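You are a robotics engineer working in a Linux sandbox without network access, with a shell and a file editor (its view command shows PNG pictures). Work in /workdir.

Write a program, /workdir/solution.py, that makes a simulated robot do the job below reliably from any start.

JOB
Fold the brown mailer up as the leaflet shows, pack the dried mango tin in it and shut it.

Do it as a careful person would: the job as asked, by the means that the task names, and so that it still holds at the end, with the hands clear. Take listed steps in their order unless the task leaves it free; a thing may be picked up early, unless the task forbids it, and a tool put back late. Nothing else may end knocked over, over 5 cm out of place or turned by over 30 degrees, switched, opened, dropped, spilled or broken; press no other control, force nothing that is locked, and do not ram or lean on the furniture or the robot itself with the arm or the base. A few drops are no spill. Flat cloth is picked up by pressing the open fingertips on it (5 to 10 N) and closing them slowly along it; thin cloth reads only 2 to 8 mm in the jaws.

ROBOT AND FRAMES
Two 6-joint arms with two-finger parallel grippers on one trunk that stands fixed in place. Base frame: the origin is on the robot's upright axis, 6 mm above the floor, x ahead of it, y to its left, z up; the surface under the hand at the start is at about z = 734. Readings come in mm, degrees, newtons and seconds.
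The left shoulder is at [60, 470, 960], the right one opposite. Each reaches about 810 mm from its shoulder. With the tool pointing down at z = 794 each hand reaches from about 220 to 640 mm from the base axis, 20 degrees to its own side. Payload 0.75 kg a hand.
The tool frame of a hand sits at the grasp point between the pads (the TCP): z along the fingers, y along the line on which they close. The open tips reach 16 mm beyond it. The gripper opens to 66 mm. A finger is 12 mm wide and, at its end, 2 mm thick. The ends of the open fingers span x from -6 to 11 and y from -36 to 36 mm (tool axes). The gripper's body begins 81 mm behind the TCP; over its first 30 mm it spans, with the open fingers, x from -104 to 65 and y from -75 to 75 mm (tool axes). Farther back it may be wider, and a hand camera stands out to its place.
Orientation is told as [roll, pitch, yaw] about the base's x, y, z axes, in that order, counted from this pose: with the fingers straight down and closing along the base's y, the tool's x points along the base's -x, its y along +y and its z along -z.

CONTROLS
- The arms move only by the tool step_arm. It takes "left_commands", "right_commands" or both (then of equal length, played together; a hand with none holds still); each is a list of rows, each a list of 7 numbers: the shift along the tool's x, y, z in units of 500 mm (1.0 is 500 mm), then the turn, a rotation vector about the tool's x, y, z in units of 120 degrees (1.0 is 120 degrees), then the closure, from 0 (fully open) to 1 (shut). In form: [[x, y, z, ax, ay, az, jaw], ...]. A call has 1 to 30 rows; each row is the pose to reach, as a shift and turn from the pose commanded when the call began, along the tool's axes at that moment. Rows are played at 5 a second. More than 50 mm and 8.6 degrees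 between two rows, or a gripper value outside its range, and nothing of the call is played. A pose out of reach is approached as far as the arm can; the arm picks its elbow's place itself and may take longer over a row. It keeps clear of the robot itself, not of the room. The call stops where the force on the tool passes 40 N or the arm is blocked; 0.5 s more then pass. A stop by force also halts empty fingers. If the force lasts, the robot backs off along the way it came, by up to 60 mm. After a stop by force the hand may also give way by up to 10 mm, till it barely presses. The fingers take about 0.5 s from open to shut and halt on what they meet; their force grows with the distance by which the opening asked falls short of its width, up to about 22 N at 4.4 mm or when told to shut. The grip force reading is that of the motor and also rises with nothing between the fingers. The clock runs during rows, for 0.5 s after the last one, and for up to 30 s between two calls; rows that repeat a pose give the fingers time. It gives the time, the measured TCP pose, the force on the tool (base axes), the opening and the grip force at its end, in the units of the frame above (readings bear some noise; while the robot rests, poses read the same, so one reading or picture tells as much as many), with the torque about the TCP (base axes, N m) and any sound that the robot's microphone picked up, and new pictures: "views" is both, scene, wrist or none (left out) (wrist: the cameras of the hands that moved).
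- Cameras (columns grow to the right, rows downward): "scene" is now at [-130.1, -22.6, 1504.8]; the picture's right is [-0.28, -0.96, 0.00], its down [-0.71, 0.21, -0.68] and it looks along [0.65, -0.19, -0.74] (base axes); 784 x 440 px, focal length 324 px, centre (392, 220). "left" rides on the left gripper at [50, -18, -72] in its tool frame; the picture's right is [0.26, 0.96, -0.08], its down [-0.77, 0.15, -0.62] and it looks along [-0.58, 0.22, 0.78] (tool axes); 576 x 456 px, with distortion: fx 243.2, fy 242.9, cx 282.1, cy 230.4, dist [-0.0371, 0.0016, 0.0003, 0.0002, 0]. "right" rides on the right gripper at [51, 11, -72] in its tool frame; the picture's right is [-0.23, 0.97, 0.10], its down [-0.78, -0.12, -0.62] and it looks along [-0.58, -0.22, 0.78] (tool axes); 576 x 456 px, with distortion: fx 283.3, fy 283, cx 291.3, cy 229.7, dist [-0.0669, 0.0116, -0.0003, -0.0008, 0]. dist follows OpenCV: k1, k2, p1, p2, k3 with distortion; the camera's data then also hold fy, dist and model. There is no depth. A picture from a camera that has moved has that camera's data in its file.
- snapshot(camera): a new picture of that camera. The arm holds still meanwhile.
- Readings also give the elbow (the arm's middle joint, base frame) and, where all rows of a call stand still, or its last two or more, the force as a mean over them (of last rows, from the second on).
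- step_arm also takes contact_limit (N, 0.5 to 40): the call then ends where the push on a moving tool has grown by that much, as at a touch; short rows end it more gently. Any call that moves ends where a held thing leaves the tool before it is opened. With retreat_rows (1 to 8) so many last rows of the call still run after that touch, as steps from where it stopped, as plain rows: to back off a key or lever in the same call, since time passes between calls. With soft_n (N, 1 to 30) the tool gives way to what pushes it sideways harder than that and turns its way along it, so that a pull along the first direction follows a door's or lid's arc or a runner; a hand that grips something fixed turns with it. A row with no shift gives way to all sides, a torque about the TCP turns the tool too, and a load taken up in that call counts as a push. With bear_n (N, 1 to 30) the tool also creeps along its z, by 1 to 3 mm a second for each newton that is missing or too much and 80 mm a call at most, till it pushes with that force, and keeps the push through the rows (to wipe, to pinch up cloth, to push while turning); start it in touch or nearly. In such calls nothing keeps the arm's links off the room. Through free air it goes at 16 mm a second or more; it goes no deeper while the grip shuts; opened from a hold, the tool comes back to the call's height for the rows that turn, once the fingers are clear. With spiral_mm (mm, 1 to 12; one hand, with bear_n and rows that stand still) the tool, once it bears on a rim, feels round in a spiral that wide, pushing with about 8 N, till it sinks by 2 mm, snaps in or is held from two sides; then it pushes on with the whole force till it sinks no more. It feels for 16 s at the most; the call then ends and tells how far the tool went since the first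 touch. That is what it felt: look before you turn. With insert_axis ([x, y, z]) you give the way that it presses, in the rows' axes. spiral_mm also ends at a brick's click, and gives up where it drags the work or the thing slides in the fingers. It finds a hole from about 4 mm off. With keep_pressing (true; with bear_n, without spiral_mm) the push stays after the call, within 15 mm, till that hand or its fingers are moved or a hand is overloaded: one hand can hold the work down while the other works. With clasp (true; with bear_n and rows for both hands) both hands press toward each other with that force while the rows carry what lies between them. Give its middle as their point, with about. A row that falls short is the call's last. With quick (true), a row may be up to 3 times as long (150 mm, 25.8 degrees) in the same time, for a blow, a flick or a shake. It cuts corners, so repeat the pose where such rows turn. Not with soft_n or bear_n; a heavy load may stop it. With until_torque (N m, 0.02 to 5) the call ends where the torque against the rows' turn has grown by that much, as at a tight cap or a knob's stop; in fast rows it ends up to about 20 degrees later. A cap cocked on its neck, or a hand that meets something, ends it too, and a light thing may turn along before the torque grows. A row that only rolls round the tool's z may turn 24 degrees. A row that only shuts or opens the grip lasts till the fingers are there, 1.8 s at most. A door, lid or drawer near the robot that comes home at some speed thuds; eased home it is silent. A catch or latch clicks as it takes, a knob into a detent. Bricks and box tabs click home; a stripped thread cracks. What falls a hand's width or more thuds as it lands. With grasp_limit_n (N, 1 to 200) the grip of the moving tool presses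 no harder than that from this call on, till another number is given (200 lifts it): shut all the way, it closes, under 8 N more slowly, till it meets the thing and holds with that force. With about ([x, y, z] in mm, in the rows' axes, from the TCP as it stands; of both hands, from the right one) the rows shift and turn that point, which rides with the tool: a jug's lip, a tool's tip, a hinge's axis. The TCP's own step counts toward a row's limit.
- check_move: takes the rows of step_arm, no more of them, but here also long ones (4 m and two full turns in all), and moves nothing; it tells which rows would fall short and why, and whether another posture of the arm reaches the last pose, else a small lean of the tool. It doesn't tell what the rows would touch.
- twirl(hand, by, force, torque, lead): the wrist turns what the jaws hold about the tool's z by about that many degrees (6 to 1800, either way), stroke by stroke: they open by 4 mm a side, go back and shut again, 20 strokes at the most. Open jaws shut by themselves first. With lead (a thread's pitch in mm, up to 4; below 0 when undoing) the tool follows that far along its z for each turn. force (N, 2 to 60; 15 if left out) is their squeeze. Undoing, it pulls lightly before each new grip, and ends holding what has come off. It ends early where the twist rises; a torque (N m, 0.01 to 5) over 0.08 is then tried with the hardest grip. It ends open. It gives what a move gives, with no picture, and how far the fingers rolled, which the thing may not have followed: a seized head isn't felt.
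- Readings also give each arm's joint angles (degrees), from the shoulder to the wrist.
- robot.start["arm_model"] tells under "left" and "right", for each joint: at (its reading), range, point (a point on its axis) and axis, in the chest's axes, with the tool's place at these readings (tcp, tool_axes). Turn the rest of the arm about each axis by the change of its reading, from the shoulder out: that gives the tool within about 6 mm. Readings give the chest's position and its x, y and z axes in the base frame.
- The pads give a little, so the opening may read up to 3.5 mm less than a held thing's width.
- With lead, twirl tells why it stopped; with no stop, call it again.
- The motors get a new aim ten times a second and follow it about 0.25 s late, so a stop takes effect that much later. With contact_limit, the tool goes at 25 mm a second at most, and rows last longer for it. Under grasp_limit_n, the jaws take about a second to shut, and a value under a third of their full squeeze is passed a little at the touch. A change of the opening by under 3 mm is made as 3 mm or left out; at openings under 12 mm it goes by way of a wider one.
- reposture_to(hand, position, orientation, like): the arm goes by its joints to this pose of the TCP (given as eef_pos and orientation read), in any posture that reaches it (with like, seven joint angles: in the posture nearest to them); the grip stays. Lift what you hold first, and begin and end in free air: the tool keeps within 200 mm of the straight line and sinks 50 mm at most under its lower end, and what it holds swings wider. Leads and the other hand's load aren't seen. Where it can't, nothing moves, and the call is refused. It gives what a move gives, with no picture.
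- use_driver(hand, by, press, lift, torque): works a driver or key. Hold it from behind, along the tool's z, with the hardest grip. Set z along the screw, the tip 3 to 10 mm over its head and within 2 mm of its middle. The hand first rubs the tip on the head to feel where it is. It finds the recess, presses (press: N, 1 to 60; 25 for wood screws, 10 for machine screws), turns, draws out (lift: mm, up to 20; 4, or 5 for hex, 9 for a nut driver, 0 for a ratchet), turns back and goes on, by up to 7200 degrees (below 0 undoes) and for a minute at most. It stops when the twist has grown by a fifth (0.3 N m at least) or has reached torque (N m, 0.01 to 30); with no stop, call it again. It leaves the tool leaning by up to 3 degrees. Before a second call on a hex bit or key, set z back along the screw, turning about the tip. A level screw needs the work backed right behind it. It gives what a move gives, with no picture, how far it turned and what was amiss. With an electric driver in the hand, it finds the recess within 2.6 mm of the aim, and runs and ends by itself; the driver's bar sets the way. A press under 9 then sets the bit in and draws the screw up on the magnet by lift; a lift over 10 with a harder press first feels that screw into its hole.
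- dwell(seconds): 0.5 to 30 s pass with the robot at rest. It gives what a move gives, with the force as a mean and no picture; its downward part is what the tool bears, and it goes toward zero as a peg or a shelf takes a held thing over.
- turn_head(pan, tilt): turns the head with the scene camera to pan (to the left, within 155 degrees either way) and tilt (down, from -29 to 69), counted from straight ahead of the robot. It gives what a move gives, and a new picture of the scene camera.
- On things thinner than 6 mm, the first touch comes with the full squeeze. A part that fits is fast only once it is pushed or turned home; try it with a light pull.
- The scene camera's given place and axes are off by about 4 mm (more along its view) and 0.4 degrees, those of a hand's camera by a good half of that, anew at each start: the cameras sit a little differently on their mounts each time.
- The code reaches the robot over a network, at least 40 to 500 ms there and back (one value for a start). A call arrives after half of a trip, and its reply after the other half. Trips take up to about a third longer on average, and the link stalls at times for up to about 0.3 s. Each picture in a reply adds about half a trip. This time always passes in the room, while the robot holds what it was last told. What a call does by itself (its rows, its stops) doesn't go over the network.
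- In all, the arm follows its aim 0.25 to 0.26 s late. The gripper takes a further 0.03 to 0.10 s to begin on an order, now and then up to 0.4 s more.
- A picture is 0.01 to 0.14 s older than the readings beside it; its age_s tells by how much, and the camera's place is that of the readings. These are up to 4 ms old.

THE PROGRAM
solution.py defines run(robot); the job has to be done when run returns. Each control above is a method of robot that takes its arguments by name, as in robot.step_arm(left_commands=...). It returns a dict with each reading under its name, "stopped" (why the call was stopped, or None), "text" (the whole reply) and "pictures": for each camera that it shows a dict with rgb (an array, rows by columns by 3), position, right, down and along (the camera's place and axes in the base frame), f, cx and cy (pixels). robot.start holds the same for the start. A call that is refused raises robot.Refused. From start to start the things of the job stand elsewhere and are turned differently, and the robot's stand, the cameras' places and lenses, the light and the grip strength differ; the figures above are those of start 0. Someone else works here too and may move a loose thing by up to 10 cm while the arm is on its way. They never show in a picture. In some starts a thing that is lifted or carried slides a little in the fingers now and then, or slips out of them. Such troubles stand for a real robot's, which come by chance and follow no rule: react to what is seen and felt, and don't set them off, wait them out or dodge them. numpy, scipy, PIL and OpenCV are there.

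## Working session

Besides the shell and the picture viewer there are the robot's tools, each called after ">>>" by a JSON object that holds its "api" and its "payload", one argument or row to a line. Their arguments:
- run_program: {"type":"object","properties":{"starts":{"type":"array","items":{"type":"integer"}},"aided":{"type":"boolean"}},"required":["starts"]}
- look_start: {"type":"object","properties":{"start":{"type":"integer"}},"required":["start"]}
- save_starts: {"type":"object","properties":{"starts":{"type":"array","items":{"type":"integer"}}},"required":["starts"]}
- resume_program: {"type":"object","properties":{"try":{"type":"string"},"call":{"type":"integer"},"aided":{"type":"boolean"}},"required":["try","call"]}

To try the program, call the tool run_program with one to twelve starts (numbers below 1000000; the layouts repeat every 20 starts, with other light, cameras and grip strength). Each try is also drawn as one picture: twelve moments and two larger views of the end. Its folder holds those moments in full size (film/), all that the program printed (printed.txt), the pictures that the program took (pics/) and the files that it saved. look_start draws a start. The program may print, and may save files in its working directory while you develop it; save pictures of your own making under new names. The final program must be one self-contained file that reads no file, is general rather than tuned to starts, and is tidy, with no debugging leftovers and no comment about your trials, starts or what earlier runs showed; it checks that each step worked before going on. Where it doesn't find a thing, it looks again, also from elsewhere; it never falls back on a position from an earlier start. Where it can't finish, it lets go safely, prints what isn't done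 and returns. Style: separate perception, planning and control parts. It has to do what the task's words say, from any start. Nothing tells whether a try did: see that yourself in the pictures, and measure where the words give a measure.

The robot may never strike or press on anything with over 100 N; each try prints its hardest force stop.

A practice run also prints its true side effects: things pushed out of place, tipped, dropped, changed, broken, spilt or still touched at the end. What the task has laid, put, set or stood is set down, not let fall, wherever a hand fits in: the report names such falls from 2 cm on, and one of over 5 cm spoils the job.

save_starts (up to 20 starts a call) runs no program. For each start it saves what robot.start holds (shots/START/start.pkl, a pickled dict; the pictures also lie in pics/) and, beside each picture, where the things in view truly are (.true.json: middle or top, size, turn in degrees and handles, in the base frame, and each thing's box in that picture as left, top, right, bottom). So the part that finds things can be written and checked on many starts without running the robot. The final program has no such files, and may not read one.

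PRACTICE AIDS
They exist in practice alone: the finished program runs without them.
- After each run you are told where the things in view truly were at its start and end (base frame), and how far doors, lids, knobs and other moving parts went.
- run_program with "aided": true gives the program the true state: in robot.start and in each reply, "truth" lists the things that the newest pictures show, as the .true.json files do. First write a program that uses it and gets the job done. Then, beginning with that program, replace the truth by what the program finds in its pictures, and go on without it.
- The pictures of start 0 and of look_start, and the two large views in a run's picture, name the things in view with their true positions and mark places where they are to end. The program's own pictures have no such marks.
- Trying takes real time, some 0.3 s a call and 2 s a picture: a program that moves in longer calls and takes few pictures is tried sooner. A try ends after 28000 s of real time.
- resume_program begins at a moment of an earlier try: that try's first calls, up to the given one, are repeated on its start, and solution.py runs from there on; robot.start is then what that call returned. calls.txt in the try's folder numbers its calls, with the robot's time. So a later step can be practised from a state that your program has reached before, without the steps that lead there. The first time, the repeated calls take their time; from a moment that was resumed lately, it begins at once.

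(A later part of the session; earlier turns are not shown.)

```bash
cd /workdir && cat src/40_belief.py
```

```text
# ======================================================================================
# Perception: one Gaussian belief over the mailer and the errors of arms and cameras
# ======================================================================================
FIELD_NODES = grid([220, 400, 580], [-100, 80, 260, 440], [740, 920, 1100])
N_TOOL = 15 + 3 * len(FIELD_NODES) + 6


def error_basis(hand, q):
    """How the true fingertip pose differs from the read one: a known part, and a matrix for the unknowns."""
    chain = Chain(hand, q)
    by_joint = np.hstack([chain.levers * RAD, chain.axes]).T
    shift = np.eye(6)[:, :3]
    by_stand = np.hstack([np.cross(np.eye(3), chain.tip - SHOULDER[hand]) * RAD, np.eye(3)]).T
    by_length = shift @ np.stack([chain.upper[:, 2], chain.fore[:, 2], chain.R[:, 2]], 1)
    field = unit(np.exp(-(norm(chain.tip * [1, SIDE[hand], 1] - FIELD_NODES, axis=1) / 200) ** 2))
    basis = np.hstack([by_joint * [.4, .15, .15, 1.6, 1.6, 2.5], by_stand * .15, by_length * 2, shift * 3,
                       np.kron(shift, field) * 2.8, np.diag([.9, .9, .9, .3, .3, .3])])
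    wrist_load = -np.cross(chain.axes[4], chain.R @ [-.059, 0, .76])[2]
    return -.45 * wrist_load * by_joint[:, 4], basis


class Belief:
    def __init__(self):
        sizes = [('mailer', N_MAILER), ('scene', 6)] + [(hand, N_TOOL) for hand in HANDS]
        sizes += [((hand, 'mount'), 6) for hand in HANDS]
        ends = np.cumsum([size for _, size in sizes])
        self.part = {name: np.arange(end - size, end) for (name, size), end in zip(sizes, ends)}
        self.x, self.P = np.zeros(ends[-1]), np.eye(ends[-1])
        self.last_tip = {hand: np.zeros(3) for hand in HANDS}
        self.site = self.tin = self.tin_at_tray = self.tin_aloft = None

    @property
    def mailer(self):
        return Mailer(self.x)

    def tin_frame(self):
        """The middle of the tin's bottom and its axes, on the table, at the tray or in a hand; None if unknown."""
        if self.tin is not None:
            return Pose(np.r_[self.tin[:2], self.x[2]], about(Z, self.tin[2]))
        if self.tin_at_tray is not None:
            middle, axes = tin_frames(self.tin_at_tray)
            return in_world(Pose(middle - axes[:, 2] * TIN[2] / 2, axes), self.mailer)
        return self.tin_aloft

    def twin(self):
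        other = copy(self)
        other.x, other.P = self.x.copy(), self.P.copy()
        return other

    def reset(self, index, value, spread):
        self.x[index] = value
        self.P[index, :] = self.P[:, index] = 0
        self.P[index, index] = np.square(spread)

    def expect(self, angles, spread):
        """These creases have been worked on and should now stand about so."""
        self.reset([crease(name) for name in angles], list(angles.values()), spread)

    def loosen(self, shift, yaw, bend=0):
        """The mailer may have slid by about this much, and creases that are bent may have given."""
        spreads = np.r_[shift, shift, 0, yaw, bend * np.clip(abs(self.x[4:N_MAILER]) / 10, .1, 1)]
        self.P[:N_MAILER, :N_MAILER] += np.diag(spreads ** 2)

    def arm_error(self, hand, q):
        known, basis = error_basis(hand, q)
        return known + basis @ self.x[self.part[hand]]

    def true_pose(self, hand, q):
        chain, error = Chain(hand, q), self.arm_error(hand, q)
        return chain.tip + error[:3], turn(error[3:]) @ chain.R

    def arrive(self, hand, q):
        """The part of an arm's error that holds only nearby fades as the hand travels."""
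        tip, local = Chain(hand, q).tip, self.part[hand][-6:]
        kept = .9 * np.exp(-.5 * (norm(tip - self.last_tip[hand]) / 60) ** 2)
        self.last_tip[hand] = tip
        self.x[local] *= kept
        self.P[local, :] *= kept
        self.P[:, local] *= kept
        self.P[local, local] += 1 - kept ** 2

    def camera_error(self, name, position, q):
        """The shift and turn of a camera as a known part plus a matrix times x, and the point of turning."""
        matrix = np.zeros((6, len(self.x)))
        if name == 'scene':
            matrix[:, self.part[name]] = np.diag([5, 5, 5, .45, .45, .45])
            return np.zeros(6), matrix, position
        chain = Chain(name, q)
        known, matrix[:, self.part[name]] = error_basis(name, q)
        lever = np.cross(chain.R.T, chain.tip - position).T * RAD
        matrix[:, self.part[name, 'mount']] = np.block([[chain.R * 2.6, lever * .25], [0 * chain.R, chain.R * .25]])
        return known, matrix, chain.tip

    def absorb(self, H, information, pull):
        """Take in a measurement of H @ x, given by its information matrix and the pull of its residuals."""
        PH = self.P @ H.T
        gain = PH @ np.linalg.inv(np.eye(len(H)) + information @ H @ PH)
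        self.x += gain @ pull
        self.P -= gain @ information @ PH.T
        self.P = (self.P + self.P.T) / 2

    def touch(self, hand, q, height):
        """The fingertips are known to be this high over the table."""
        self.arrive(hand, q)
        H = np.zeros((1, len(self.x)))
        H[0, 2], H[0, self.part[hand]] = -1, error_basis(hand, q)[1][2]
        miss = height - (self.true_pose(hand, q)[0][2] - self.x[2])
        self.absorb(H, np.eye(1), np.array([miss]))


def sample(image, pixels):
    pixels = np.clip(pixels, -9, 9999).astype(np.float32).reshape((-1,) + pixels.shape[-2:])
    return cv2.remap(image, pixels[..., 0], pixels[..., 1], cv2.INTER_LINEAR, borderMode=cv2.BORDER_REPLICATE)


def slopes(image, blur):
    image = cv2.GaussianBlur(image, (0, 0), blur)
    return np.dstack([cv2.Sobel(image, -1, 1, 0), cv2.Sobel(image, -1, 0, 1)]) / 8


def steepness(slope, normals):
    across = np.maximum(dot(slope, normals), 0)
    return np.tanh(across) * (across ** 2 / (dot(slope, slope) + 1e-6)) ** 2


class View:
    """One picture, its camera as the belief corrects it, and what of the robot may be in the way."""

    def __init__(self, name, reply, belief):
        self.name, self.data = name, reply['pictures'][name]
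        self.rgb = self.data['rgb'].astype(np.float32)
        self.size = np.array(self.rgb.shape[1::-1])
        self.white = np.percentile(self.rgb[::4, ::4, :2].mean(2), 97)
        self.logs, self.fields = np.log(self.rgb + .15 * self.white), {}
        red, green, blue = cv2.split(self.logs)
        self.cues = {'redness': red - green, 'warmth': red - blue, 'lightness': (red + green) / 2}
        joints = {hand: read_joints(reply, hand) for hand in HANDS}
        self.known, self.matrix, self.pivot = belief.camera_error(name, np.array(self.data['position']),
                                                                  joints.get(name))
        self.correct(self.known + self.matrix @ belief.x)
        self.solids = [(np.zeros(3), np.eye(3), DECK)]
        if tin := belief.tin_frame():
            self.solids.append((tin.p, tin.R, TIN_BOX + [[-6], [6]]))
        for hand, q in joints.items():
            boxes, chain = hand_boxes(hand, reply[hand + '_width']), Chain(hand, q)
            boxes = boxes[:8] + [[-2], [2]] if hand == name else boxes + [[-4], [4]]
            self.solids.append((*belief.true_pose(hand, q), boxes))
            if hand != name:
                self.solids.append((chain.elbow, chain.fore, np.array([[[-35, -45, -30], [35, 45, 300]]])))

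    def correct(self, error):
        R = turn(error[3:])
        self.eye = self.pivot + R @ (self.data['position'] - self.pivot) + error[:3]
        self.axes = R @ np.stack([self.data[key] for key in ('right', 'down', 'along')], 1)

    def project(self, points):
        data, local = self.data, (points - self.eye) @ self.axes
        depth = np.maximum(local[..., 2], .5 * norm(local[..., :2], axis=-1) + 1e-6)
        x, y = local[..., 0] / depth, local[..., 1] / depth
        k1, k2, p1, p2, k3 = data.get('dist', np.zeros(5))
        r = x * x + y * y
        swell = 1 + r * (k1 + r * (k2 + r * k3)) + 2 * (p1 * y + p2 * x)
        return np.stack([(x * swell + p2 * r) * data['f'] + data['cx'],
                         (y * swell + p1 * r) * data.get('fy', data['f']) + data['cy']], -1)

    def inside(self, pixels):
        return ((pixels > 3) & (pixels < self.size - 4)).all(-1)

    def sees(self, points):
        seen = self.inside(self.project(points))
        for p, R, boxes in self.solids:
            seen[seen] = ~box_hides((self.eye - p) @ R, (points[seen] - p) @ R, boxes)
        return seen

    def slope(self, cue, pixels, blur):
        """The gradient of a cue, scaled to the height of the step that would give it."""
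        if (cue, blur) not in self.fields:
            self.fields[cue, blur] = slopes(self.cues[cue], blur) * 2.5 * np.hypot(blur, 1)
        return sample(self.fields[cue, blur], pixels).reshape(pixels.shape) * self.inside(pixels)[..., None]

    def card_edge(self, pixels, normals, rim, blur):
        """0 to 1: a fall in redness across the mailer's rim, a change in lightness across its other edges."""
        fall, change = self.slope('redness', pixels, blur) / -.10, self.slope('lightness', pixels, blur) / .15
        return steepness(np.where(rim[..., None], fall, change * np.sign(dot(change, normals))[..., None]), normals)

    def orange_edge(self, points, along, blur):
        """0 to 1: how clearly the tin's orange ends at these points, lying to the left of the directions along."""
        pixels = self.project(points)
        normals = unit(self.project(points + along) - pixels)[..., ::-1] * [1, -1]
        return steepness(self.slope('warmth', pixels, blur) / .3, normals)


class Edges:
    """The edges of the mailer that one view should show."""

    def __init__(self, view, mailer, chosen=slice(None)):
        panels = EDGE_PANEL[chosen]
        points, faces = mailer.locate(panels, EDGE_POINT[chosen]), mailer.R[panels][:, :, 2]
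        outward = apply(mailer.R[panels], EDGE_NORMAL[chosen])
        along, rays = np.cross(faces, outward), unit(points - view.eye)
        aside = unit(np.cross(along, rays))
        aside *= np.sign(dot(aside, outward))[:, None]
        points = points + faces * np.sign(dot(faces, aside))[:, None] * CARD / 2
        seen = view.sees(points) & (abs(dot(along, rays)) < .95)
        panels, points, along, aside, faces = (part[seen] for part in (panels, points, along, aside, faces))
        distance = norm(points - view.eye, axis=1)
        pixel = distance[:, None] / view.data['f']
        near, behind = mailer.cast(view.eye, unit(points + aside * .5 - view.eye))
        far, _ = mailer.cast(view.eye, unit(points + aside * (1.5 + 2 * pixel) - view.eye))
        rim = np.isinf(near) & np.isinf(far)
        step = np.isfinite(near) & (near > distance - 5) & (abs(dot(mailer.R[behind][:, :, 2], faces)) < .9)
        keep = rim | step
        self.panels, self.points, self.rim = panels[keep], points[keep], rim[keep]
        self.pixels = view.project(self.points)
        flow = view.project(self.points[:, None] + np.eye(3)) - self.pixels[:, None]
        self.normals = unit(np.einsum('ni,nij->nj', along[keep], flow))[:, ::-1] * [1, -1]
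        self.normals *= np.sign(dot(self.normals, np.einsum('ni,nij->nj', aside[keep], flow)))[:, None]
        self.gain = apply(flow, self.normals)

    def jacobian(self, view, mailer):
        """How far each edge moves across itself, in pixels, with the mailer's state and the camera's error."""
        every = np.arange(len(PANELS))
        axes, pivots = apply(mailer.R, AXES), mailer.locate(every, PIVOTS)
        axes[0] = Z
        bends = dot(np.cross(axes, self.points[:, None] - pivots), self.gain[:, None]) * MOVED_BY[self.panels]
        return (np.hstack([self.gain, bends * RAD]),
                -np.hstack([self.gain, np.cross(self.points - view.pivot, self.gain) * RAD]))

    def search(self, view, reach):
        """For each edge, where across it the picture's three best edges within reach lie, and their strength."""
        steps = np.arange(-reach.max() - 1, reach.max() + 1.1, .5 if reach.max() < 9 else 1)
        pixels = self.pixels[:, None] + steps[:, None] * self.normals[:, None]
        strength = view.card_edge(pixels, self.normals[:, None], self.rim[:, None], 1.)
        a, b, c = strength[:, :-2], strength[:, 1:-1], strength[:, 2:]
        places = steps[1:-1] + (steps[1] - steps[0]) * np.clip(.5 * (a - c) / np.minimum(a - 2 * b + c, -1e-9), -1, 1)
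        peaks = b * ((b >= a) & (b > c) & (b > .3) & (abs(places) <= reach[:, None]))
        best = np.argsort(-peaks, 1)[:, :3]
        return np.take_along_axis(places, best, 1), np.take_along_axis(peaks, best, 1)


class Fit:
    """Brings the mailer's state and the cameras' errors into line with the pictures of one moment."""

    def __init__(self, belief, views, angles):
        self.belief, self.views = belief.twin(), views
        self.H = np.vstack([np.eye(len(belief.x))[:N_MAILER]] + [view.matrix for view in views])
        self.suppose(angles, 6)
        self.y = self.prior.copy()
        self.information, self.quality = np.zeros_like(self.spread), 0.

    def suppose(self, angles, spread):
        belief = self.belief
        belief.expect(angles, spread)
        self.prior = self.H @ belief.x + np.concatenate([np.zeros(N_MAILER)] + [view.known for view in self.views])
        self.spread = self.H @ belief.P @ self.H.T

    def arrange(self):
        for view, error in zip(self.views, self.y[N_MAILER:].reshape(-1, 6)):
            view.correct(error)
        return Mailer(self.y)

    def slide(self, shifts, yaws, blur):
        """Move the mailer to the best of a grid of places."""
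        mailer, moves = self.arrange(), grid(shifts, shifts, [0])
        scores = np.zeros((len(yaws), len(moves)))
        for view, (k, yaw) in product(self.views, enumerate(yaws)):
            edges = Edges(view, mailer.placed(*mailer.origin[:2], mailer.yaw + yaw), slice(None, None, 2))
            rim = edges.rim
            if rim.any():
                pixels = view.project(edges.points[rim] + moves[:, None])
                width = max(1., round(blur * np.median(norm(edges.gain[rim], axis=1))))
                scores[k] += (view.card_edge(pixels, edges.normals[rim], rim[rim], width) - .15).sum(1)
        k, i = np.unravel_index(scores.argmax(), scores.shape)
        self.y[:4] += np.r_[moves[i], yaws[k]]
        return scores[k, i]

    def score(self, mailer):
        """Edges that the pictures show count for this state of the mailer, and those they lack against it."""
        total = 0.
        for view in self.views:
            edges = Edges(view, mailer)
            if len(edges.points):
                strength = edges.search(view, 1 + norm(edges.gain, axis=1))[1][:, 0]
                total += (strength - np.where(edges.rim, .45, .3)).sum()
        return total

    def scan(self, name, most):
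        """Move a crease to another angle, up to most, if the pictures clearly prefer that; the top of a side wall has two."""
        names = [('top', name[1]), ('inner', name[1])] if name[0] in ('top', 'inner') else [name]
        mailer, angles = self.arrange(), np.arange(-40 if PANELS[PANEL[name]].parent else 0, most, 2.)
        scores = [self.score(mailer.bent(dict.fromkeys(names, angle))) for angle in angles]
        best = angles[np.argmax(scores)]
        better = max(scores) > self.score(mailer) + 8
        if better:
            self.y[[crease(name) for name in names]] = best
            self.suppose(dict.fromkeys(names, best), 3)
            self.refine((.5, .2, 0, 0))
        return better

    def refine(self, scales=(1, .6, .35, .2, .1, 0, 0)):
        stiffness = np.linalg.inv(self.spread)
        for scale in scales:
            mailer, parts = self.arrange(), []
            for k, view in enumerate(self.views):
                edges = Edges(view, mailer)
                if len(edges.points):
                    J = np.zeros((len(edges.points), len(self.y)))
                    J[:, :N_MAILER], J[:, N_MAILER + 6 * k:N_MAILER + 6 * k + 6] = edges.jacobian(view, mailer)
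                    noise = np.hypot(.4, np.where(edges.rim, .4, 1.) * norm(edges.gain, axis=1))
                    slack = scale * np.minimum(np.sqrt(dot(J @ self.spread, J)), 16)
                    parts.append((J, noise, slack, edges.rim, *edges.search(view, 2.5 * (slack + noise) + 1)))
            if not parts:
                return
            J, noise, slack, rim, places, strength = (np.concatenate(part) for part in zip(*parts))
            step, rows = np.zeros(len(self.y)), np.arange(len(J))
            for narrowing in (1.5, 1, .7, .5, .4):
                width = 1.5 * noise + narrowing * slack
                fitness = strength / (1 + ((places - (J @ step)[:, None]) / width[:, None]) ** 2) ** 2
                pick = fitness.argmax(1)
                weight = fitness[rows, pick] * np.where(rim, .25, .1) / (noise ** 2 + (.1 * slack) ** 2)
                self.information = (J.T * weight) @ J
                step = np.linalg.solve(self.information + stiffness,
                                       (J.T * weight) @ places[rows, pick] - stiffness @ (self.y - self.prior))
            self.y += step
        found = fitness[rows, pick] > .12
        self.quality = found[rim].sum() / (rim.sum() + 5)
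        self.arrange()

    def commit(self, belief):
        pull = (self.information + np.linalg.inv(self.spread)) @ (self.y - self.prior)
        belief.x, belief.P = self.belief.x, self.belief.P
        belief.absorb(self.H, self.information, pull)
```

```bash
cd /workdir && cat src/45_find.py src/47_eyes.py
```

```text
# ======================================================================================
# Perception: finding things from scratch
# ======================================================================================
TABLE_HEIGHT = 740
CELL = 5
MAP_X, MAP_Y = np.arange(50, 1100, CELL), np.arange(-750, 800, CELL)
TIN, LABEL = np.array([120, 56, 34.]), np.array([102, 45, 34.])
TIN_RIM = np.vstack([grid(np.linspace(-.38, .38, 5), [-.5], [1]) @ about(Z, angle) for angle in (0, 90, 180, 270)])
TIN_RIM_ALONG = np.cross(Z, np.round(TIN_RIM * 1.1))
TIN_BOX = np.array([[[-.5, -.5, 0], [.5, .5, 1]]]) * TIN
LEAFLET = np.array([[(0, -210, -50), (195, 210, 130)], [(45, -210, 130), (150, 210, 270)]], float)
FINGER_EDGES = np.array([[(-13.6, 2.3, -25), (-4.85, 0, 0)], [(-4.85, 0, 0), (4.85, 0, 0)],
                         [(4.85, 2.5, 0), (9.9, 13.3, -25)]])


def grown(mask, radius):
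    return cv2.dilate(np.uint8(mask), cv2.getStructuringElement(cv2.MORPH_ELLIPSE, (2 * radius + 1,) * 2)) > 0


def map_points(height):
    return grid(MAP_X, MAP_Y, [height]).reshape(len(MAP_X), len(MAP_Y), 3)


def read_map(table_map, points):
    cells = (points[..., 1::-1] - [MAP_Y[0], MAP_X[0]]) / CELL
    return sample(table_map, np.atleast_2d(cells)).reshape(points.shape[:-1])


def from_above(view, height):
    """The picture's log colours on the map of the table, and which cells it shows."""
    points = map_points(height)
    return sample(view.logs, view.project(points)), view.sees(points.reshape(-1, 3)).reshape(points.shape[:2])


def finger_scores(view, reply, shifts, blur):
    """0 to 1 for each shift of a hand's camera and each finger: how clearly the picture shows its outline."""
    hand, shares = view.name, np.linspace(.15, .85, 8)[:, None]
    edges = FINGER_EDGES + Y * reply[hand + '_width'] / 2
    edges = np.vstack([edges, edges * [1, -1, 1]])
    local = (edges[:, :1] + (edges[:, 1:] - edges[:, :1]) * shares).reshape(-1, 3)
    R = tool_axes(reply[hand + '_orientation'])
    points = reply[hand + '_eef_pos'] + (local + TIP) @ R.T
    view.correct(np.zeros(6))
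    along = view.project(points + .01 * np.repeat(edges[:, 1] - edges[:, 0], 8, 0) @ R.T) - view.project(points)
    normals = unit(along)[:, ::-1] * [1, -1] * np.sign(local[:, 1:2])
    slope = view.slope('lightness', view.project(points - (shifts @ R.T)[:, None]), blur)
    return np.maximum(steepness(3 * slope, normals), .7 * steepness(-3 * slope, normals)).reshape(len(shifts), 2, -1).mean(2)


def find_fingers(hand, belief, replies):
    """Learn where the camera sits on its hand from the outline of the open fingers against several backgrounds."""
    views, shift = [View(hand, reply, belief) for reply in replies], np.zeros(3)
    for step, count, blur in ((1.2, 8, 2.), (.5, 4, 1.), (.15, 4, 1.)):
        trials = shift + grid(*[np.arange(-count, count + 1) * step] * 3)
        scores = np.mean([finger_scores(view, reply, trials, blur) for view, reply in zip(views, replies)], 0)
        scores = np.sqrt(scores.prod(1)) - dot(trials, trials) / 3000
        shift = trials[scores.argmax()]
    if scores.max() > .3:
        H, mount = np.zeros((3, len(belief.x))), belief.part[hand, 'mount']
        H[:, mount] = tool_axes(replies[0][hand + '_orientation']).T @ views[0].matrix[:3, mount]
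        belief.absorb(H, np.eye(3) / .5 ** 2, (shift - H @ belief.x) / .5 ** 2)


def redder_than_table(view, height, margin):
    """A map that is 1 where the picture is clearly redder than the table, -1 on the table, 0 if unknown."""
    logs, seen = from_above(view, height)
    seen &= logs[..., 1] < max(view.logs[..., 1].max() - .05, np.median(logs[seen, 1]) + .1)
    redness = logs[..., 0] - logs[..., 1]
    ahead = seen & (norm(map_points(0) - [420, 0, 0], axis=-1) < 350)
    return np.clip((redness - np.percentile(redness[ahead], 25)) / margin - 1, -1, 1) * seen


def match_shape(scores, yaws, template):
    """The x, y and yaw at which a template, a function of points in its own frame, best fits a map."""
    window, best = grid(*[np.arange(-60, 61) * CELL] * 2, [0]).reshape(121, 121, 3), (-np.inf,)
    for yaw in yaws:
        fits = cv2.matchTemplate(np.float32(np.pad(scores, 60)), np.float32(template(window @ about(Z, yaw))),
                                 cv2.TM_CCORR)
        row, column = np.unravel_index(fits.argmax(), fits.shape)
        best = max(best, (fits.max(), MAP_X[row], MAP_Y[column], yaw))
    return np.array(best[1:], float)


def find_blank(view, height):
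    def template(points):
        shape = panel_at(points) != NO_PANEL
        inner, outer = shape & grown(~shape, 5), ~shape & grown(shape, 5)
        return shape / shape.sum() + inner / inner.sum() - 2 * outer / outer.sum()

    return match_shape(redder_than_table(view, height, .08), range(-180, 180, 3), template)


def find_leaflet(view, height, table, blank, yaw):
    """The middle of the leaflet's lower edge, and the direction in which it leans back."""
    def template(points):
        back, aside = points[..., 0], abs(points[..., 1])
        sheet = (back > 0) & (aside < LEAFLET[0, 1, 1])
        return sheet * (.3 + (back < 50)) - (~sheet & (abs(back) < 50) & (aside < 270))

    scores = np.where(blank, -1, redder_than_table(view, height, .05)) * table
    return match_shape(scores, yaw + np.arange(-24, 25, 2), template)


def on_table(place, height, points):
    """Where points of a thing lie that stands at place: x, y, yaw."""
    return points @ np.swapaxes(about(Z, place[..., 2]), -1, -2) + (place * [1, 1, 0] + Z * height)[..., None, :]


def tin_corners(place, height):
    return on_table(place, height, grid([-.5, .5], [-.5, .5], [0, 1]) * TIN)


def tin_scores(view, places, height, shown, blur):
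    """How clearly the orange ends at the outline and at the label of a tin at each place, and how much of it shows."""
    feet, along = on_table(places, height, TIN_RIM * TIN * [1, 1, 0]), on_table(places * Z, 0, TIN_RIM_ALONG)
    averted = dot(view.eye - feet, np.cross(along, Z)) < 0
    outline = view.orange_edge(feet + Z * TIN[2] * averted[..., None], along, blur)
    label = view.orange_edge(on_table(places, height, TIN_RIM * LABEL), -along, blur)
    seen = read_map(shown, feet)
    return np.sqrt(dot(outline, seen) * dot(label, seen)) / (seen.sum(1) + 2), seen.mean(1)


def orange_spots(view, height, allowed):
    """The places over allowed cells of the map where the picture is most orange."""
    rgb, cells = view.rgb / view.white, map_points(height + TIN[2] / 2)
    orange = 1.5 * rgb[..., 0] - .5 * rgb[..., 1] - 1.7 * rgb[..., 2]
    pixels, spots = view.project(cells), []
    strength = (sample(cv2.GaussianBlur(orange, (0, 0), 1), pixels) * view.inside(pixels) * allowed).ravel()
    cells, least = cells.reshape(-1, 3), max(.05, .3 * strength.max())
    while len(spots) < 3 and strength.max() > least:
        spots.append(cells[strength.argmax()] * [1, 1, 0])
        strength[norm((cells - spots[-1])[:, :2], axis=1) < 130] = 0
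    return spots


def unhidden(view, mailer):
    """A map that is 1 where neither the robot nor the mailer would hide the top of the tin."""
    points = map_points(mailer.origin[2] + TIN[2])
    flat = points.reshape(-1, 3)
    seen = view.sees(flat)
    seen[seen] = mailer.cast(view.eye, unit(flat[seen] - view.eye))[0] > norm(flat[seen] - view.eye, axis=1)
    return np.float32(seen.reshape(points.shape[:2]))


def find_tin(views, mailer, allowed):
    """x, y and yaw of the tin, or None."""
    height, maps = mailer.origin[2], [unhidden(view, mailer) for view in views]
    spots = [orange_spots(view, height, allowed & (shown > 0)) for view, shown in zip(views, maps)]

    def best_near(place, step, count):
        trials = place + grid(*[np.arange(-count, count + 1) * step] * 3) * [1, 1, 1.3]
        evidence, weight = 0, .3
        for view, shown in zip(views, maps):
            pixel = norm(place * [1, 1, 0] + Z * height - view.eye) / view.data['f']
            score, share = tin_scores(view, trials, height, shown, max(1., round(.6 * step / pixel)))
            share *= 3 / max(pixel, 1)
            evidence, weight = evidence + share * (score - .1), weight + share
        evidence *= read_map(np.float32(allowed), trials)
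        best = evidence.argmax()
        return evidence[best] / weight[best], tuple(trials[best])

    found = [best_near(np.array(best_near(spot, 9, 7)[1]), 2.5, 4) for spot in sum(spots, [])]
    score, place = best_near(np.array(max(found)[1]), .7, 4) if found else (0, None)
    return np.array(place) if score > .17 else None


def tin_frames(poses):
    """The middle and axes of a tin whose lower end rests on the mailer's floor; a pose is u, v, yaw and pitch."""
    u, v, yaw, pitch = np.transpose(poses)
    height = CARD + (TIN[0] * abs(sin(pitch)) + TIN[2] * cos(pitch)) / 2
    return np.stack([u, v, height], -1), about(Z, yaw) @ about(Y, pitch)


def label_scores(views, mailer, poses, step):
    """How well the tin's white label fits at each pose: the orange ends on all its sides."""
    middles, axes = tin_frames(poses)
    points = mailer.world(middles[:, None] + apply(axes[:, None], (TIN_RIM - Z / 2) * LABEL))
    along, total = apply(axes[:, None], -TIN_RIM_ALONG) @ mailer.axes.T, 0
    for view in views:
        pixel = norm(mailer.origin - view.eye) / view.data['f']
        sides = view.orange_edge(points, along, max(1., round(.4 * step / pixel)))
        total += np.sqrt(sides.reshape(len(poses), 2, 2, -1).mean(3).prod(1)).mean(1)
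    return total / len(views)


def find_tin_at_tray(views, mailer):
    """The pose of the tin if it lies in the tray or leans on a side wall, else None."""
    poses = grid(np.arange(-160, 161, 8), np.arange(-32, 33, 8), np.arange(-24, 25, 12), np.arange(-70, 71, 10))
    poses = poses[(abs(poses[:, 0]) < 30) == (abs(poses[:, 3]) < 15)]
    poses = poses[np.argsort(-label_scores(views, mailer, poses, 8))[:30]]
    for step in (4, 2, 1):
        poses = (poses[:, None] + grid(*[[-step, 0, step]] * 4)).reshape(-1, 4)
        poses = poses[np.argsort(-label_scores(views, mailer, poses, step))[:30]]
    return poses[0] if label_scores(views, mailer, poses[:1], 1) > .33 else None


def table_top(votes):
    """The turned rectangle of the map that holds the most votes, its far long side left open, and its yaw."""
    cells, best = map_points(0)[::2, ::2].reshape(-1, 3), (-np.inf,)
    for yaw in np.arange(-90, 90, 1.5):
        bins = np.int32((cells @ about(Z, yaw))[:, :2] / 10 + 150.5)
        table = np.bincount(bins @ [300, 1], votes[::2, ::2].ravel(), 300 * 300).reshape(300, 300)
        sums = np.cumsum(np.cumsum(table, 0), 1)
        sums = sums[50:] - sums[:-50]
        totals = sums - np.minimum.accumulate(sums, 1)
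        front, left = np.unravel_index(totals.argmax(), totals.shape)
        best = max(best, (totals.max(), yaw, front + 1, sums[front, :left + 1].argmin() + 1, left + 1))
    _, yaw, front, right, left = best
    bins = map_points(0) @ about(Z, yaw) / 10 + 150.5
    return (bins[..., 0] >= front) & (bins[..., 1] >= right) & (bins[..., 1] < left), yaw


class Site:
    """Where the table top is, and where the leaflet stands on it."""

    def __init__(self, views, mailer):
        height = mailer.origin[2]
        blank = panel_at(mailer.local(map_points(height))) != NO_PANEL
        votes = sum(self.table_votes(view, height, blank) * (1 if view.name == 'scene' else .3) for view in views)
        near = norm(map_points(0) - [250, 0, 0], axis=-1) < 650
        table, yaw = table_top((np.where(blank, 0, votes) - .02) * near)
        self.leaflet = find_leaflet(next(view for view in views if view.name == 'scene'), height, table, blank, yaw)
        inner, outer = (cv2.distanceTransform(np.uint8(part), cv2.DIST_L2, 5) for part in (table, ~table))
        self.depth = np.clip(inner - outer, -200, 200) * CELL
        self.free = table & near & (self.from_leaflet(map_points(0), 0) > 20) & (MAP_X[:, None] < 700)

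    @staticmethod
    def table_votes(view, height, blank):
        """1 where the map has the tint of the table round the blank, -1 where not, 0 in glare or hidden."""
        logs, seen = from_above(view, height)
        logs = cv2.GaussianBlur(logs, (0, 0), 1)
        tint, ring = logs[..., ::2] - logs[..., 1:2], seen & grown(blank, 16) & ~grown(blank, 3)
        if ring.sum() < 200:
            return 0
        ring &= tint[..., 0] < np.percentile(tint[ring, 0], 60)
        unlike = norm((tint - np.median(tint[ring], 0)) / [.09, .12], axis=-1)
        light = logs[..., 1] - np.median(logs[ring, 1])
        votes = np.clip(3 - 3 * np.maximum(unlike, -light / .6), -1, 1)
        return np.where(light > .05, np.maximum(votes, 0), votes) * seen

    def inland(self, points):
        """How far points lie inside the table's edge."""
        return read_map(self.depth, points)

    def from_leaflet(self, points, height):
        return box_distance((points - np.r_[self.leaflet[:2], height]) @ about(Z, self.leaflet[2]), LEAFLET)


class Eyes:
    """Keeps the belief up to date from the pictures of all three cameras."""

    def __init__(self, belief):
        self.belief = belief

    def views(self, reply):
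        for hand in HANDS:
            self.belief.arrive(hand, read_joints(reply, hand))
        return [View(name, reply, self.belief) for name in ('scene',) + HANDS]

    def survey(self, reply):
        """Find the flat blank, the table, the leaflet and the tin with nothing known before."""
        belief, views = self.belief, self.views(reply)
        x, y, yaw = find_blank(views[0], TABLE_HEIGHT)
        creases = np.zeros(N_MAILER - 4)
        belief.reset(belief.part['mailer'], np.r_[x, y, TABLE_HEIGHT, yaw, creases], np.r_[12, 10, 14, 3, creases + .3])
        for chosen in (views[:1], views):
            fit = Fit(belief, chosen, {})
            fit.refine()
            if fit.quality < .45:
                raise Setback('the flat mailer is not to be seen')
            fit.commit(belief)
        belief.site = Site(views, belief.mailer)
        belief.tin = find_tin(views, belief.mailer, belief.site.free)

    def finds_tin_at_tray(self, views):
        mailer = self.belief.mailer
        self.belief.tin_at_tray = find_tin_at_tray(views, mailer) if mailer['outer', 1] > 80 else None
        return self.belief.tin_at_tray is not None

    def locate_tin(self, reply):
        """Find the tin at the tray, or else on the table."""
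        belief = self.belief
        belief.tin = None
        views = self.views(reply)
        if not self.finds_tin_at_tray(views):
            belief.tin = find_tin(views, belief.mailer, belief.site.free)
            if belief.tin is None:
                raise Setback('the tin is not to be seen')

    def explain(self, views, outcome, share, reach):
        """Fit the mailer on the guess that this share of the outcome came about and it slid no farther than reach."""
        belief = self.belief.twin()
        belief.loosen(reach / 2, reach / 6)
        fit = Fit(belief, views, {name: share * angle + (1 - share) * belief.x[crease(name)] for name, angle in outcome.items()})
        if reach:
            step = np.sqrt(reach * .3)
            fit.slide(np.arange(-reach, reach + 1, step), np.arange(-reach, reach + 1, 1.5 * step) / 3, step * .6)
        fit.refine((.6, .35, .2, .1, 0, 0) if reach else (1, .6, .35, .2, .1, 0, 0))
        changes = [fit.scan(name, max(angle, belief.x[crease(name)]) + 30)
                   for name, angle in outcome.items() if name[0] != 'top' and fit.quality > .35]
        return fit, not any(changes)

    def track(self, reply, outcome, reaches=(0, 30, 120)):
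        """Find the mailer again and measure the creases that were to be bent to the angles in outcome."""
        views, fits = self.views(reply), []
        for reach in reaches:
            for share in (1, 0, .5) if outcome else (1,):
                fit, steady = self.explain(views, outcome, share, reach)
                fits.append((fit.score(fit.arrange()) + 8 * (share == 1), fit))
                if steady and fit.quality > .78:
                    break
            fit = max(fits, key=lambda entry: entry[0])[1]
            if fit.quality > .65:
                break
        if fit.quality < .5:
            raise Setback('the mailer is not where it should be')
        fit.commit(self.belief)
        return fit
```

```bash
cd /workdir && cat src/50_plan.py
```

```text
# ======================================================================================
# Planning: the paths of the fingers, in the mailer's own frame
# ======================================================================================
HOLD, FEEL, CREASE_TORQUE = 20., 4., 1.3
HOVER, AJAR = 25., 7.
WALL_RADIUS, EARS_TOUCH = 38., 136.
EARS = [(ear, side) for side in (1, -1) for ear in ('front ear', 'back ear')]
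LID_UP = {'back': 7, 'lid': 3}
WALLS_UP = {'front': 87, 'back': 77, 'lid': -12, 'tuck': 50, **dict(zip(EARS, (-12, -4) * 2))}


def attitude(hand, heading=0., lean=0., back=0., spin=0.):
    """Tool axes: leaning to the hand's own side and back toward the robot, then turned by heading."""
    s = SIDE[hand]
    return about(Z, heading) @ about(X, -s * lean) @ about(Y, -back) @ about(Z, -s * spin) * [-1, 1, -1]


def rest_pose(hand):
    return Pose(np.array([270, 370 * SIDE[hand], 975.]), attitude(hand, spin=70), OPEN)


def watch_pose(hand, focus):
    return Pose(np.array([max(focus[0] - 25, 290), focus[1] + 190 * SIDE[hand], focus[2] + 180]),
                attitude(hand, 0, 34, -3, 70), OPEN)


def hand_at(mailer, direction):
    """The hand on the side to which this direction of the mailer points."""
    return 'left' if (mailer.axes @ direction)[1] > 0 else 'right'


def in_world(pose, mailer):
    return Pose(mailer.world(pose.p), mailer.axes @ pose.R, pose.gap, mailer.axes @ pose.push)


def in_mailer(pose, mailer):
    return Pose(mailer.local(pose.p), mailer.axes.T @ pose.R, pose.gap, mailer.axes.T @ pose.push)


def shifted(pose, shift):
    return Pose(pose.p + shift, pose.R, pose.gap)


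def tin_grip(hand, place, height, lean):
    """Across the tin's width, leaning along its length."""
    R = attitude(hand, place[2] - 90, lean, spin=90)
    return Pose(np.r_[place[:2], height + 21] + 11 * R[:, 2], R, OPEN)


def tray_grip(hand, mailer, flip, lean):
    return in_mailer(tin_grip(hand, mailer.place + flip * Z, mailer.origin[2], lean), mailer)


class Hinge:
    """Polar coordinates round one crease, at some place along it."""

    def __init__(self, mailer, name, along):
        own, panel = mailer.unplaced(), PANELS[PANEL[name]]
        self.centre = own.locate(panel.parent, panel.pivot + along * abs(np.cross(panel.out, Z)))
        self.out, self.up = own.R[panel.parent] @ panel.out, own.R[panel.parent][:, 2]
        self.torque = CREASE_TORQUE * np.ptp(panel.outline @ np.cross(panel.out, Z)[:2])

    def radial(self, angle):
        return cos(angle) * self.out + sin(angle) * self.up

    def at(self, radius, angle, behind=0.):
        return self.centre + radius * self.radial(angle) - behind * self.radial(angle + 90)


def spatula(hand, out, tip, gap=OPEN, push=np.zeros(3), lean=54, back=0):
    """A hand that leans toward out, with the tip of its lower finger at tip."""
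    R = attitude(hand, atan2(out[1], out[0]) - 90 * SIDE[hand], lean, back)
    return Pose(tip - SIDE[hand] * R[:, 1] * gap / 2, R, gap, push)


def prise_paths(hand, lean, force):
    """Slide along the table against the end of the flat lid; lift it by friction; let go."""
    hinge, lever, arc = Hinge(FLAT, 'back', 0), 210, 160

    def pose(beyond, rise, inward=0., upward=0., lean=lean):
        angle = rise / lever / RAD
        return spatula(hand, Y, hinge.at(lever + beyond, angle), lean=lean,
                       push=upward * hinge.radial(angle + 90) - inward * hinge.radial(angle))

    lift = [pose(-5, 2 * share - 1, force, FEEL * (share - 1)) for share in np.linspace(.2, 1, 6) ** 2]
    lift += [pose(-5 - 2 * share, arc * share, force, hinge.torque / lever * min(4 * share, 1))
             for share in np.linspace(np.sqrt(2.5 / arc), 1, 9) ** 2]
    return [pose(9, 0, 0, -FEEL), pose(-5, -1, force, -FEEL)], lift, [pose(14, arc * .9), pose(16, 22, lean=54)]


def bending_path(hand, mailer, reach, height):
    """Reach under the end of the lid at this height, and bend the lid up so that it stays off the table."""
    hinge = Hinge(mailer, 'back', 0)
    return ([spatula(hand, Y, hinge.at(reach + beyond, 0) + height * Z) for beyond in (60, 8)]
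            + fold_path(hand, hinge, reach, 10, 40, gap=OPEN) + [spatula(hand, Y, hinge.at(reach + beyond, 7)) for beyond in (2, 75)])


def chain_path(hand, mailer):
    """Lift the end of the lid till the hand fits under it; then get down to its crease, where a push bends the back wall."""
    hinge = Hinge(mailer, 'back', 14)
    return ([spatula(hand, Y, hinge.at(radius, 0) + 5.5 * Z, AJAR) for radius in (195, 153)]
            + fold_path(hand, hinge, 148, 12, 76)
            + [spatula(hand, Y, hinge.at(radius, angle), AJAR) for radius, angle in ((108, 46), (72, 25))]
            + [fold_pose(hand, hinge, radius, angle) for radius, angle in ((63, 30), (60, 50), (54, 70), (WALL_RADIUS, 90))])


def wall_pinch(hand, mailer, lean=0):
    """Astride the top of the front wall."""
    top = Hinge(mailer, 'front', -45 * SIDE[hand]).at(54, mailer['front'])
    return Pose(top - 20 * Z, attitude(hand, 90, lean, spin=90), 0)


def tilted(pose, side):
    """Lift the mailer a little, one of its sides more than the other."""
    return Pose(pose.p + 15 * Z, about(Y, -3 * side) @ pose.R, pose.gap)


def ear_path(hand, mailer, ear):
    """Reach low behind an ear, sweep it far enough round to spring back square, and leave upward."""
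    hinge = Hinge(mailer, ear, 76 if ear[0] == 'back ear' else -76)
    out, rise, path = ear[1] * X, 40 * max(hinge.up[2] - cos(WALLS_UP['back']), 0), []
    for angle in np.linspace(mailer[ear] - 22 - rise, 162, 12):
        back = np.interp(angle, (30, 120), (0, 15) if ear[0] == 'back ear' else (18, 0))
        height = max(np.interp(angle, (0, 80, 160), (11, 16, 13)) + rise * sin(angle), 6)
        tip = np.r_[hinge.at(40, angle, 2 + 4 * abs(cos(angle)))[:2], height]
        path.append(spatula(hand, out, tip, AJAR, hinge.radial(angle + 90) * hinge.torque / 40, 48, back))
    entry = [shifted(path[0], (beyond + rise) * out + height * Z) for beyond, height in ((34, 30), (28, 0))]
    return entry + path + [shifted(path[-3], 50 * Z + 10 * out)]


def clamp_path(hand, mailer, side):
    """Pinch one back ear, bare or inside its wall, and push it down to draw the back wall upright; ease off; let go."""
    ear, first, path = PANEL['back ear', side], mailer['back'], []
    R = FLAT.bent({'back': 90, ('back ear', side): 90}).R[ear].T @ attitude(hand, 90 - 90 * side - 90 * SIDE[hand], 0, 22, 180)
    for wall, rise, gap, down in ((0, 50, 36, 0), (0, 0, 36, 0), (0, 0, 0, 0), (88, 0, 0, 4), (88, 0, 0, 14),
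                                  (85, -3, 0, 0), (85, -3, 36, 0), (85, 55, 36, 0)):
        own = mailer.unplaced().bent({'back': max(wall, first)})
        path.append(Pose(own.locate(ear, [120 * side, 79, CARD / 2]) + rise * Z, own.R[ear] @ R, gap, -down * Z))
    return path


def loosen_path(hand, side):
    """Reach under a side that is held off the table, and bend it so that it stays off."""
    hinge, out = Hinge(FLAT, ('outer', side), -30), side * X
    path = [spatula(hand, out, hinge.at(radius, 0) + 5 * Z) for radius in (132, 96)]
    return path + fold_path(hand, hinge, 94, 14, 55, gap=OPEN) + [spatula(hand, out, hinge.at(135, 32))]


def standing_path(hand, mailer, side):
    """Stand a side up, by its far part while it is straight and by its outer wall once it is bent;
    then open the jaws so that the lower finger passes well outside its top creases."""
    hinge, out = Hinge(FLAT, ('outer', side), -20), side * X
    if mailer['top', side] + mailer['inner', side] > 30:
        path = fold_path(hand, hinge, 40, mailer['outer', side], 85)
        return [shifted(path[0], 45 * out)] + path + [spatula(hand, out, np.array([99 * side, -20, 40]), 25)]
    return ([spatula(hand, out, hinge.at(radius, 0) + 5 * Z, AJAR) for radius in (135, 100)]
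            + [fold_pose(hand, hinge, radius, angle) for radius, angle in ((90, 20), (82, 45), (78, 68), (70, 88))]
            + [spatula(hand, out, np.array([107 * side, -20, 44]), 42, -2 * out)])


def rolling_paths(hand, side):
    """Astride a standing side: tip its upper part over; roll that down and squeeze; rock it, should its tabs
    catch on the floor; stroke them into the slots; let go."""
    def astride(*rows):
        return [spatula(hand, side * X, np.array([u * side, v, z]), gap, -push * side * X - down * Z, lean, back)
                for u, v, z, gap, lean, back, push, down in rows]

    return (astride((92, -20, 37, 55, 54, 0, 3, 0), (92, -20, 30, 51, 32, 6, 3, 2), (92, -20, 30, 51, 32, 6, 1, 2)),
            astride((92, -18, 27, 45, 18, 12, 1, 2), (92, -15, 21, 42, 8, 17, .5, 2), (92, -14, 13, 34, 3, 17, 0, 2),
                    (92, -14, 12, 20, 2, 17, 0, 1), (88, -14, 12, 0, 0, 17, 0, 1)),
            astride((88, -14, 13, 0, 9, 17, 0, 0), (88, -14, 12, 0, 0, 17, 0, 1)),
            astride((88, -14, 11, 0, 0, 17, 0, 10), (88, -12, 6, 0, 0, 17, 0, 16)),
            astride((100, -12, 9, 24, 0, 17, 0, 0), (112, -12, 11, OPEN, 0, 17, 0, 0), (112, -20, 95, OPEN, 4, 17, 0, 0)))


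def seat_path(hand, side):
    """Press on the inner edge of a rolled side wall's top with the back of a finger; its tip could wedge in the crease."""
    return [spatula(hand, side * X, np.array([72 * side, 0, z]), 0, -down * Z, 45, 10) for z, down in ((78, 0), (52, 8), (50, 27))]


def prop_path(hand, side):
    """Press on the floor, then straighten up till the side of the gripper props the lid."""
    return [Pose(np.array([4 * side, -10, CARD + 1]), attitude(hand, 90 - 90 * side - 90 * SIDE[hand], 20, back, 90), 0, -HOLD * Z)
            for back in (13, 0)]


def wing_path(hand, mailer, side):
    """Reach behind a wing and sweep it round, following the lid as it gives way; then come back out."""
    def pose(angle, radius, load):
        lid = min(mailer['lid'], np.interp(angle, (95, 160), (mailer['lid'], -30)))
        hinge = Hinge(mailer.bent({'lid': lid}), ('wing', side), 165)
        return spatula(hand, side * X, hinge.at(radius, angle, 2 + 5 * abs(cos(angle))), AJAR,
                       load * hinge.radial(angle + 90) * hinge.torque / radius, 56, np.interp(angle, (60, 140), (0, 12)))

    first = mailer['wing', side] - 25
    path = [pose(angle, np.interp(angle, (90, 160), (31, 35)), k > 0) for k, angle in enumerate(np.linspace(first, 160, 13))]
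    return [shifted(path[0], 35 * side * X)] + path, [pose(120, 34, 0), pose(80, 34, 0), pose(40, 60, 0)]


def packing_path(grip, side):
    """Take the tin low to the side of the tray, just over the wall, tilted clear of the lid and its wing, and down to the floor."""
    return [Pose(grip.p + [u * side, v, z], about(X, tilt) @ grip.R, 0, -down * Z) for u, v, z, tilt, down in (
        (185, -38, 16, 0, 0), (175, -38, 74, 13, 0), (20, -38, 74, 13, 0), (0, -12, 72, 13, 0), (0, -6, 35, 8, 0),
        (0, 0, 12, 2, 0), (0, 2, CARD, 0, 6))]


def carried(pose, last):
    """The tin's bottom and axes with the hand at pose, if it lies in the middle of the tray with the hand at last."""
    axes = pose.R @ last.R.T
    return Pose(pose.p + axes @ (CARD * Z - last.p), axes)


def stray_grip(grip, pose):
    """A grip on the tin in the middle of the tray, carried over to where the tin lies."""
    (middle, home), (axes, _) = tin_frames([pose, 0 * pose])
    return Pose(middle + axes @ (grip.p + CARD * Z - home), axes @ grip.R, OPEN)


def lies_packed(pose):
    """Whether the tin lies flat in the tray, clear of where the wings and the tuck come down."""
    if pose is None or abs(pose[3]) > 8:
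        return False
    u, v, _ = tin_corners(pose[:3], 0).T
    return abs(u).max() < 75 and v.min() > -46


def lies_against_wall(pose):
    """Whether the tin lies flat in the tray with no room for a finger at its side."""
    return abs(pose[3]) <= 8 and abs(pose[1]) > 14


def lid_pose(hand, tip, gap, tilt, lean, push=np.zeros(3)):
    """Jaws across the lid's creases, with the tip of the front finger at tip."""
    R = about(X, tilt)
    return Pose(tip + R[:, 1] * gap / 2, R @ attitude(hand, 90, lean, spin=90), gap, push)


def nudging_path(hand, pose):
    """Press on the tin's top and slide it to the middle of the tray."""
    start, goal = (np.r_[spot, CARD + TIN[2]] for spot in (pose[:2], (0, 0)))
    return [lid_pose(hand, tip, 0, 10, 28, pull * unit(goal - start) - 6 * Z) for tip, pull in ((start, 0), (goal, 3))]


def shutting_path(hand, mailer):
    """Come down astride the lid's end so that one finger bends the tuck in; twist both down till the tuck is inside."""
    lids, tucks, gaps, downs, tilts, leans = np.array([
        (-40, mailer['tuck'], 55, 0, 6, 35), (-8, 80, 55, 2, 2, 30), (-3, 100, 50, 4, 2, 27), (4, 111, 35, 5, 8, 25),
        (16, 115, 34, 5, 20, 22), (30, 119, 33, 4, 28, 18), (45, 121, 34, 3, 30, 15), (58, 120, 36, 2, 33, 12),
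        (70, 116, 38, 2, 38, 10)]).T
    path = [lid_pose(hand, Hinge(mailer.bent({'lid': lid}), 'tuck', -15 * SIDE[hand]).at(33, tuck, 2), gap,
                     np.interp(lid, lids, tilts), np.interp(lid, lids, leans), -down * Z)
            for lid, tuck, gap, down in zip(np.maximum(lids, mailer['lid']), tucks, gaps, downs)]
    return [shifted(path[0], 25 * Z)] + path


def pressing_path(hand):
    """Swing the front finger off the tuck while the other one presses the lid home."""
    return [lid_pose(hand, np.array([-15 * SIDE[hand], v, z]) - about(X, tilt)[:, 1] * gap, gap, tilt, 12, -down * Z)
            for v, z, gap, tilt, down in ((-17, 77, 40, 22, 3), (-19, 71, 54, 6, 4), (-22, 57, 56, 0, 6), (-22, 55, 56, 0, 14))]


def braced(holder, path, share=.5):
    """The holding hand pushes back against a share of what the working hand pushes along the table."""
    return [holder._replace(push=holder.push - share * pose.push * [1, 1, 0]) for pose in path]


def fold_pose(hand, hinge, radius, angle, gap=AJAR):
    """Push a flap round its crease, against its spring."""
    return spatula(hand, hinge.out, hinge.at(radius, angle, 2), gap, hinge.radial(angle + 90) * hinge.torque / radius)


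def fold_path(hand, hinge, radius, first, last, count=None, gap=AJAR):
    angles = np.linspace(first, last, count or int(abs(last - first) / 15) + 2)
    return [fold_pose(hand, hinge, radius, angle, gap) for angle in angles]


def overfold_path(hand, hinge):
    """Bend a wall far enough inward to spring back upright; toward the end its ears ride up on the side walls."""
    path = fold_path(hand, hinge, WALL_RADIUS, EARS_TOUCH, 150, 4)
    return [pose._replace(push=pose.push * load) for pose, load in zip(path, (1, 1.5, 1.8, 1.8))]
```

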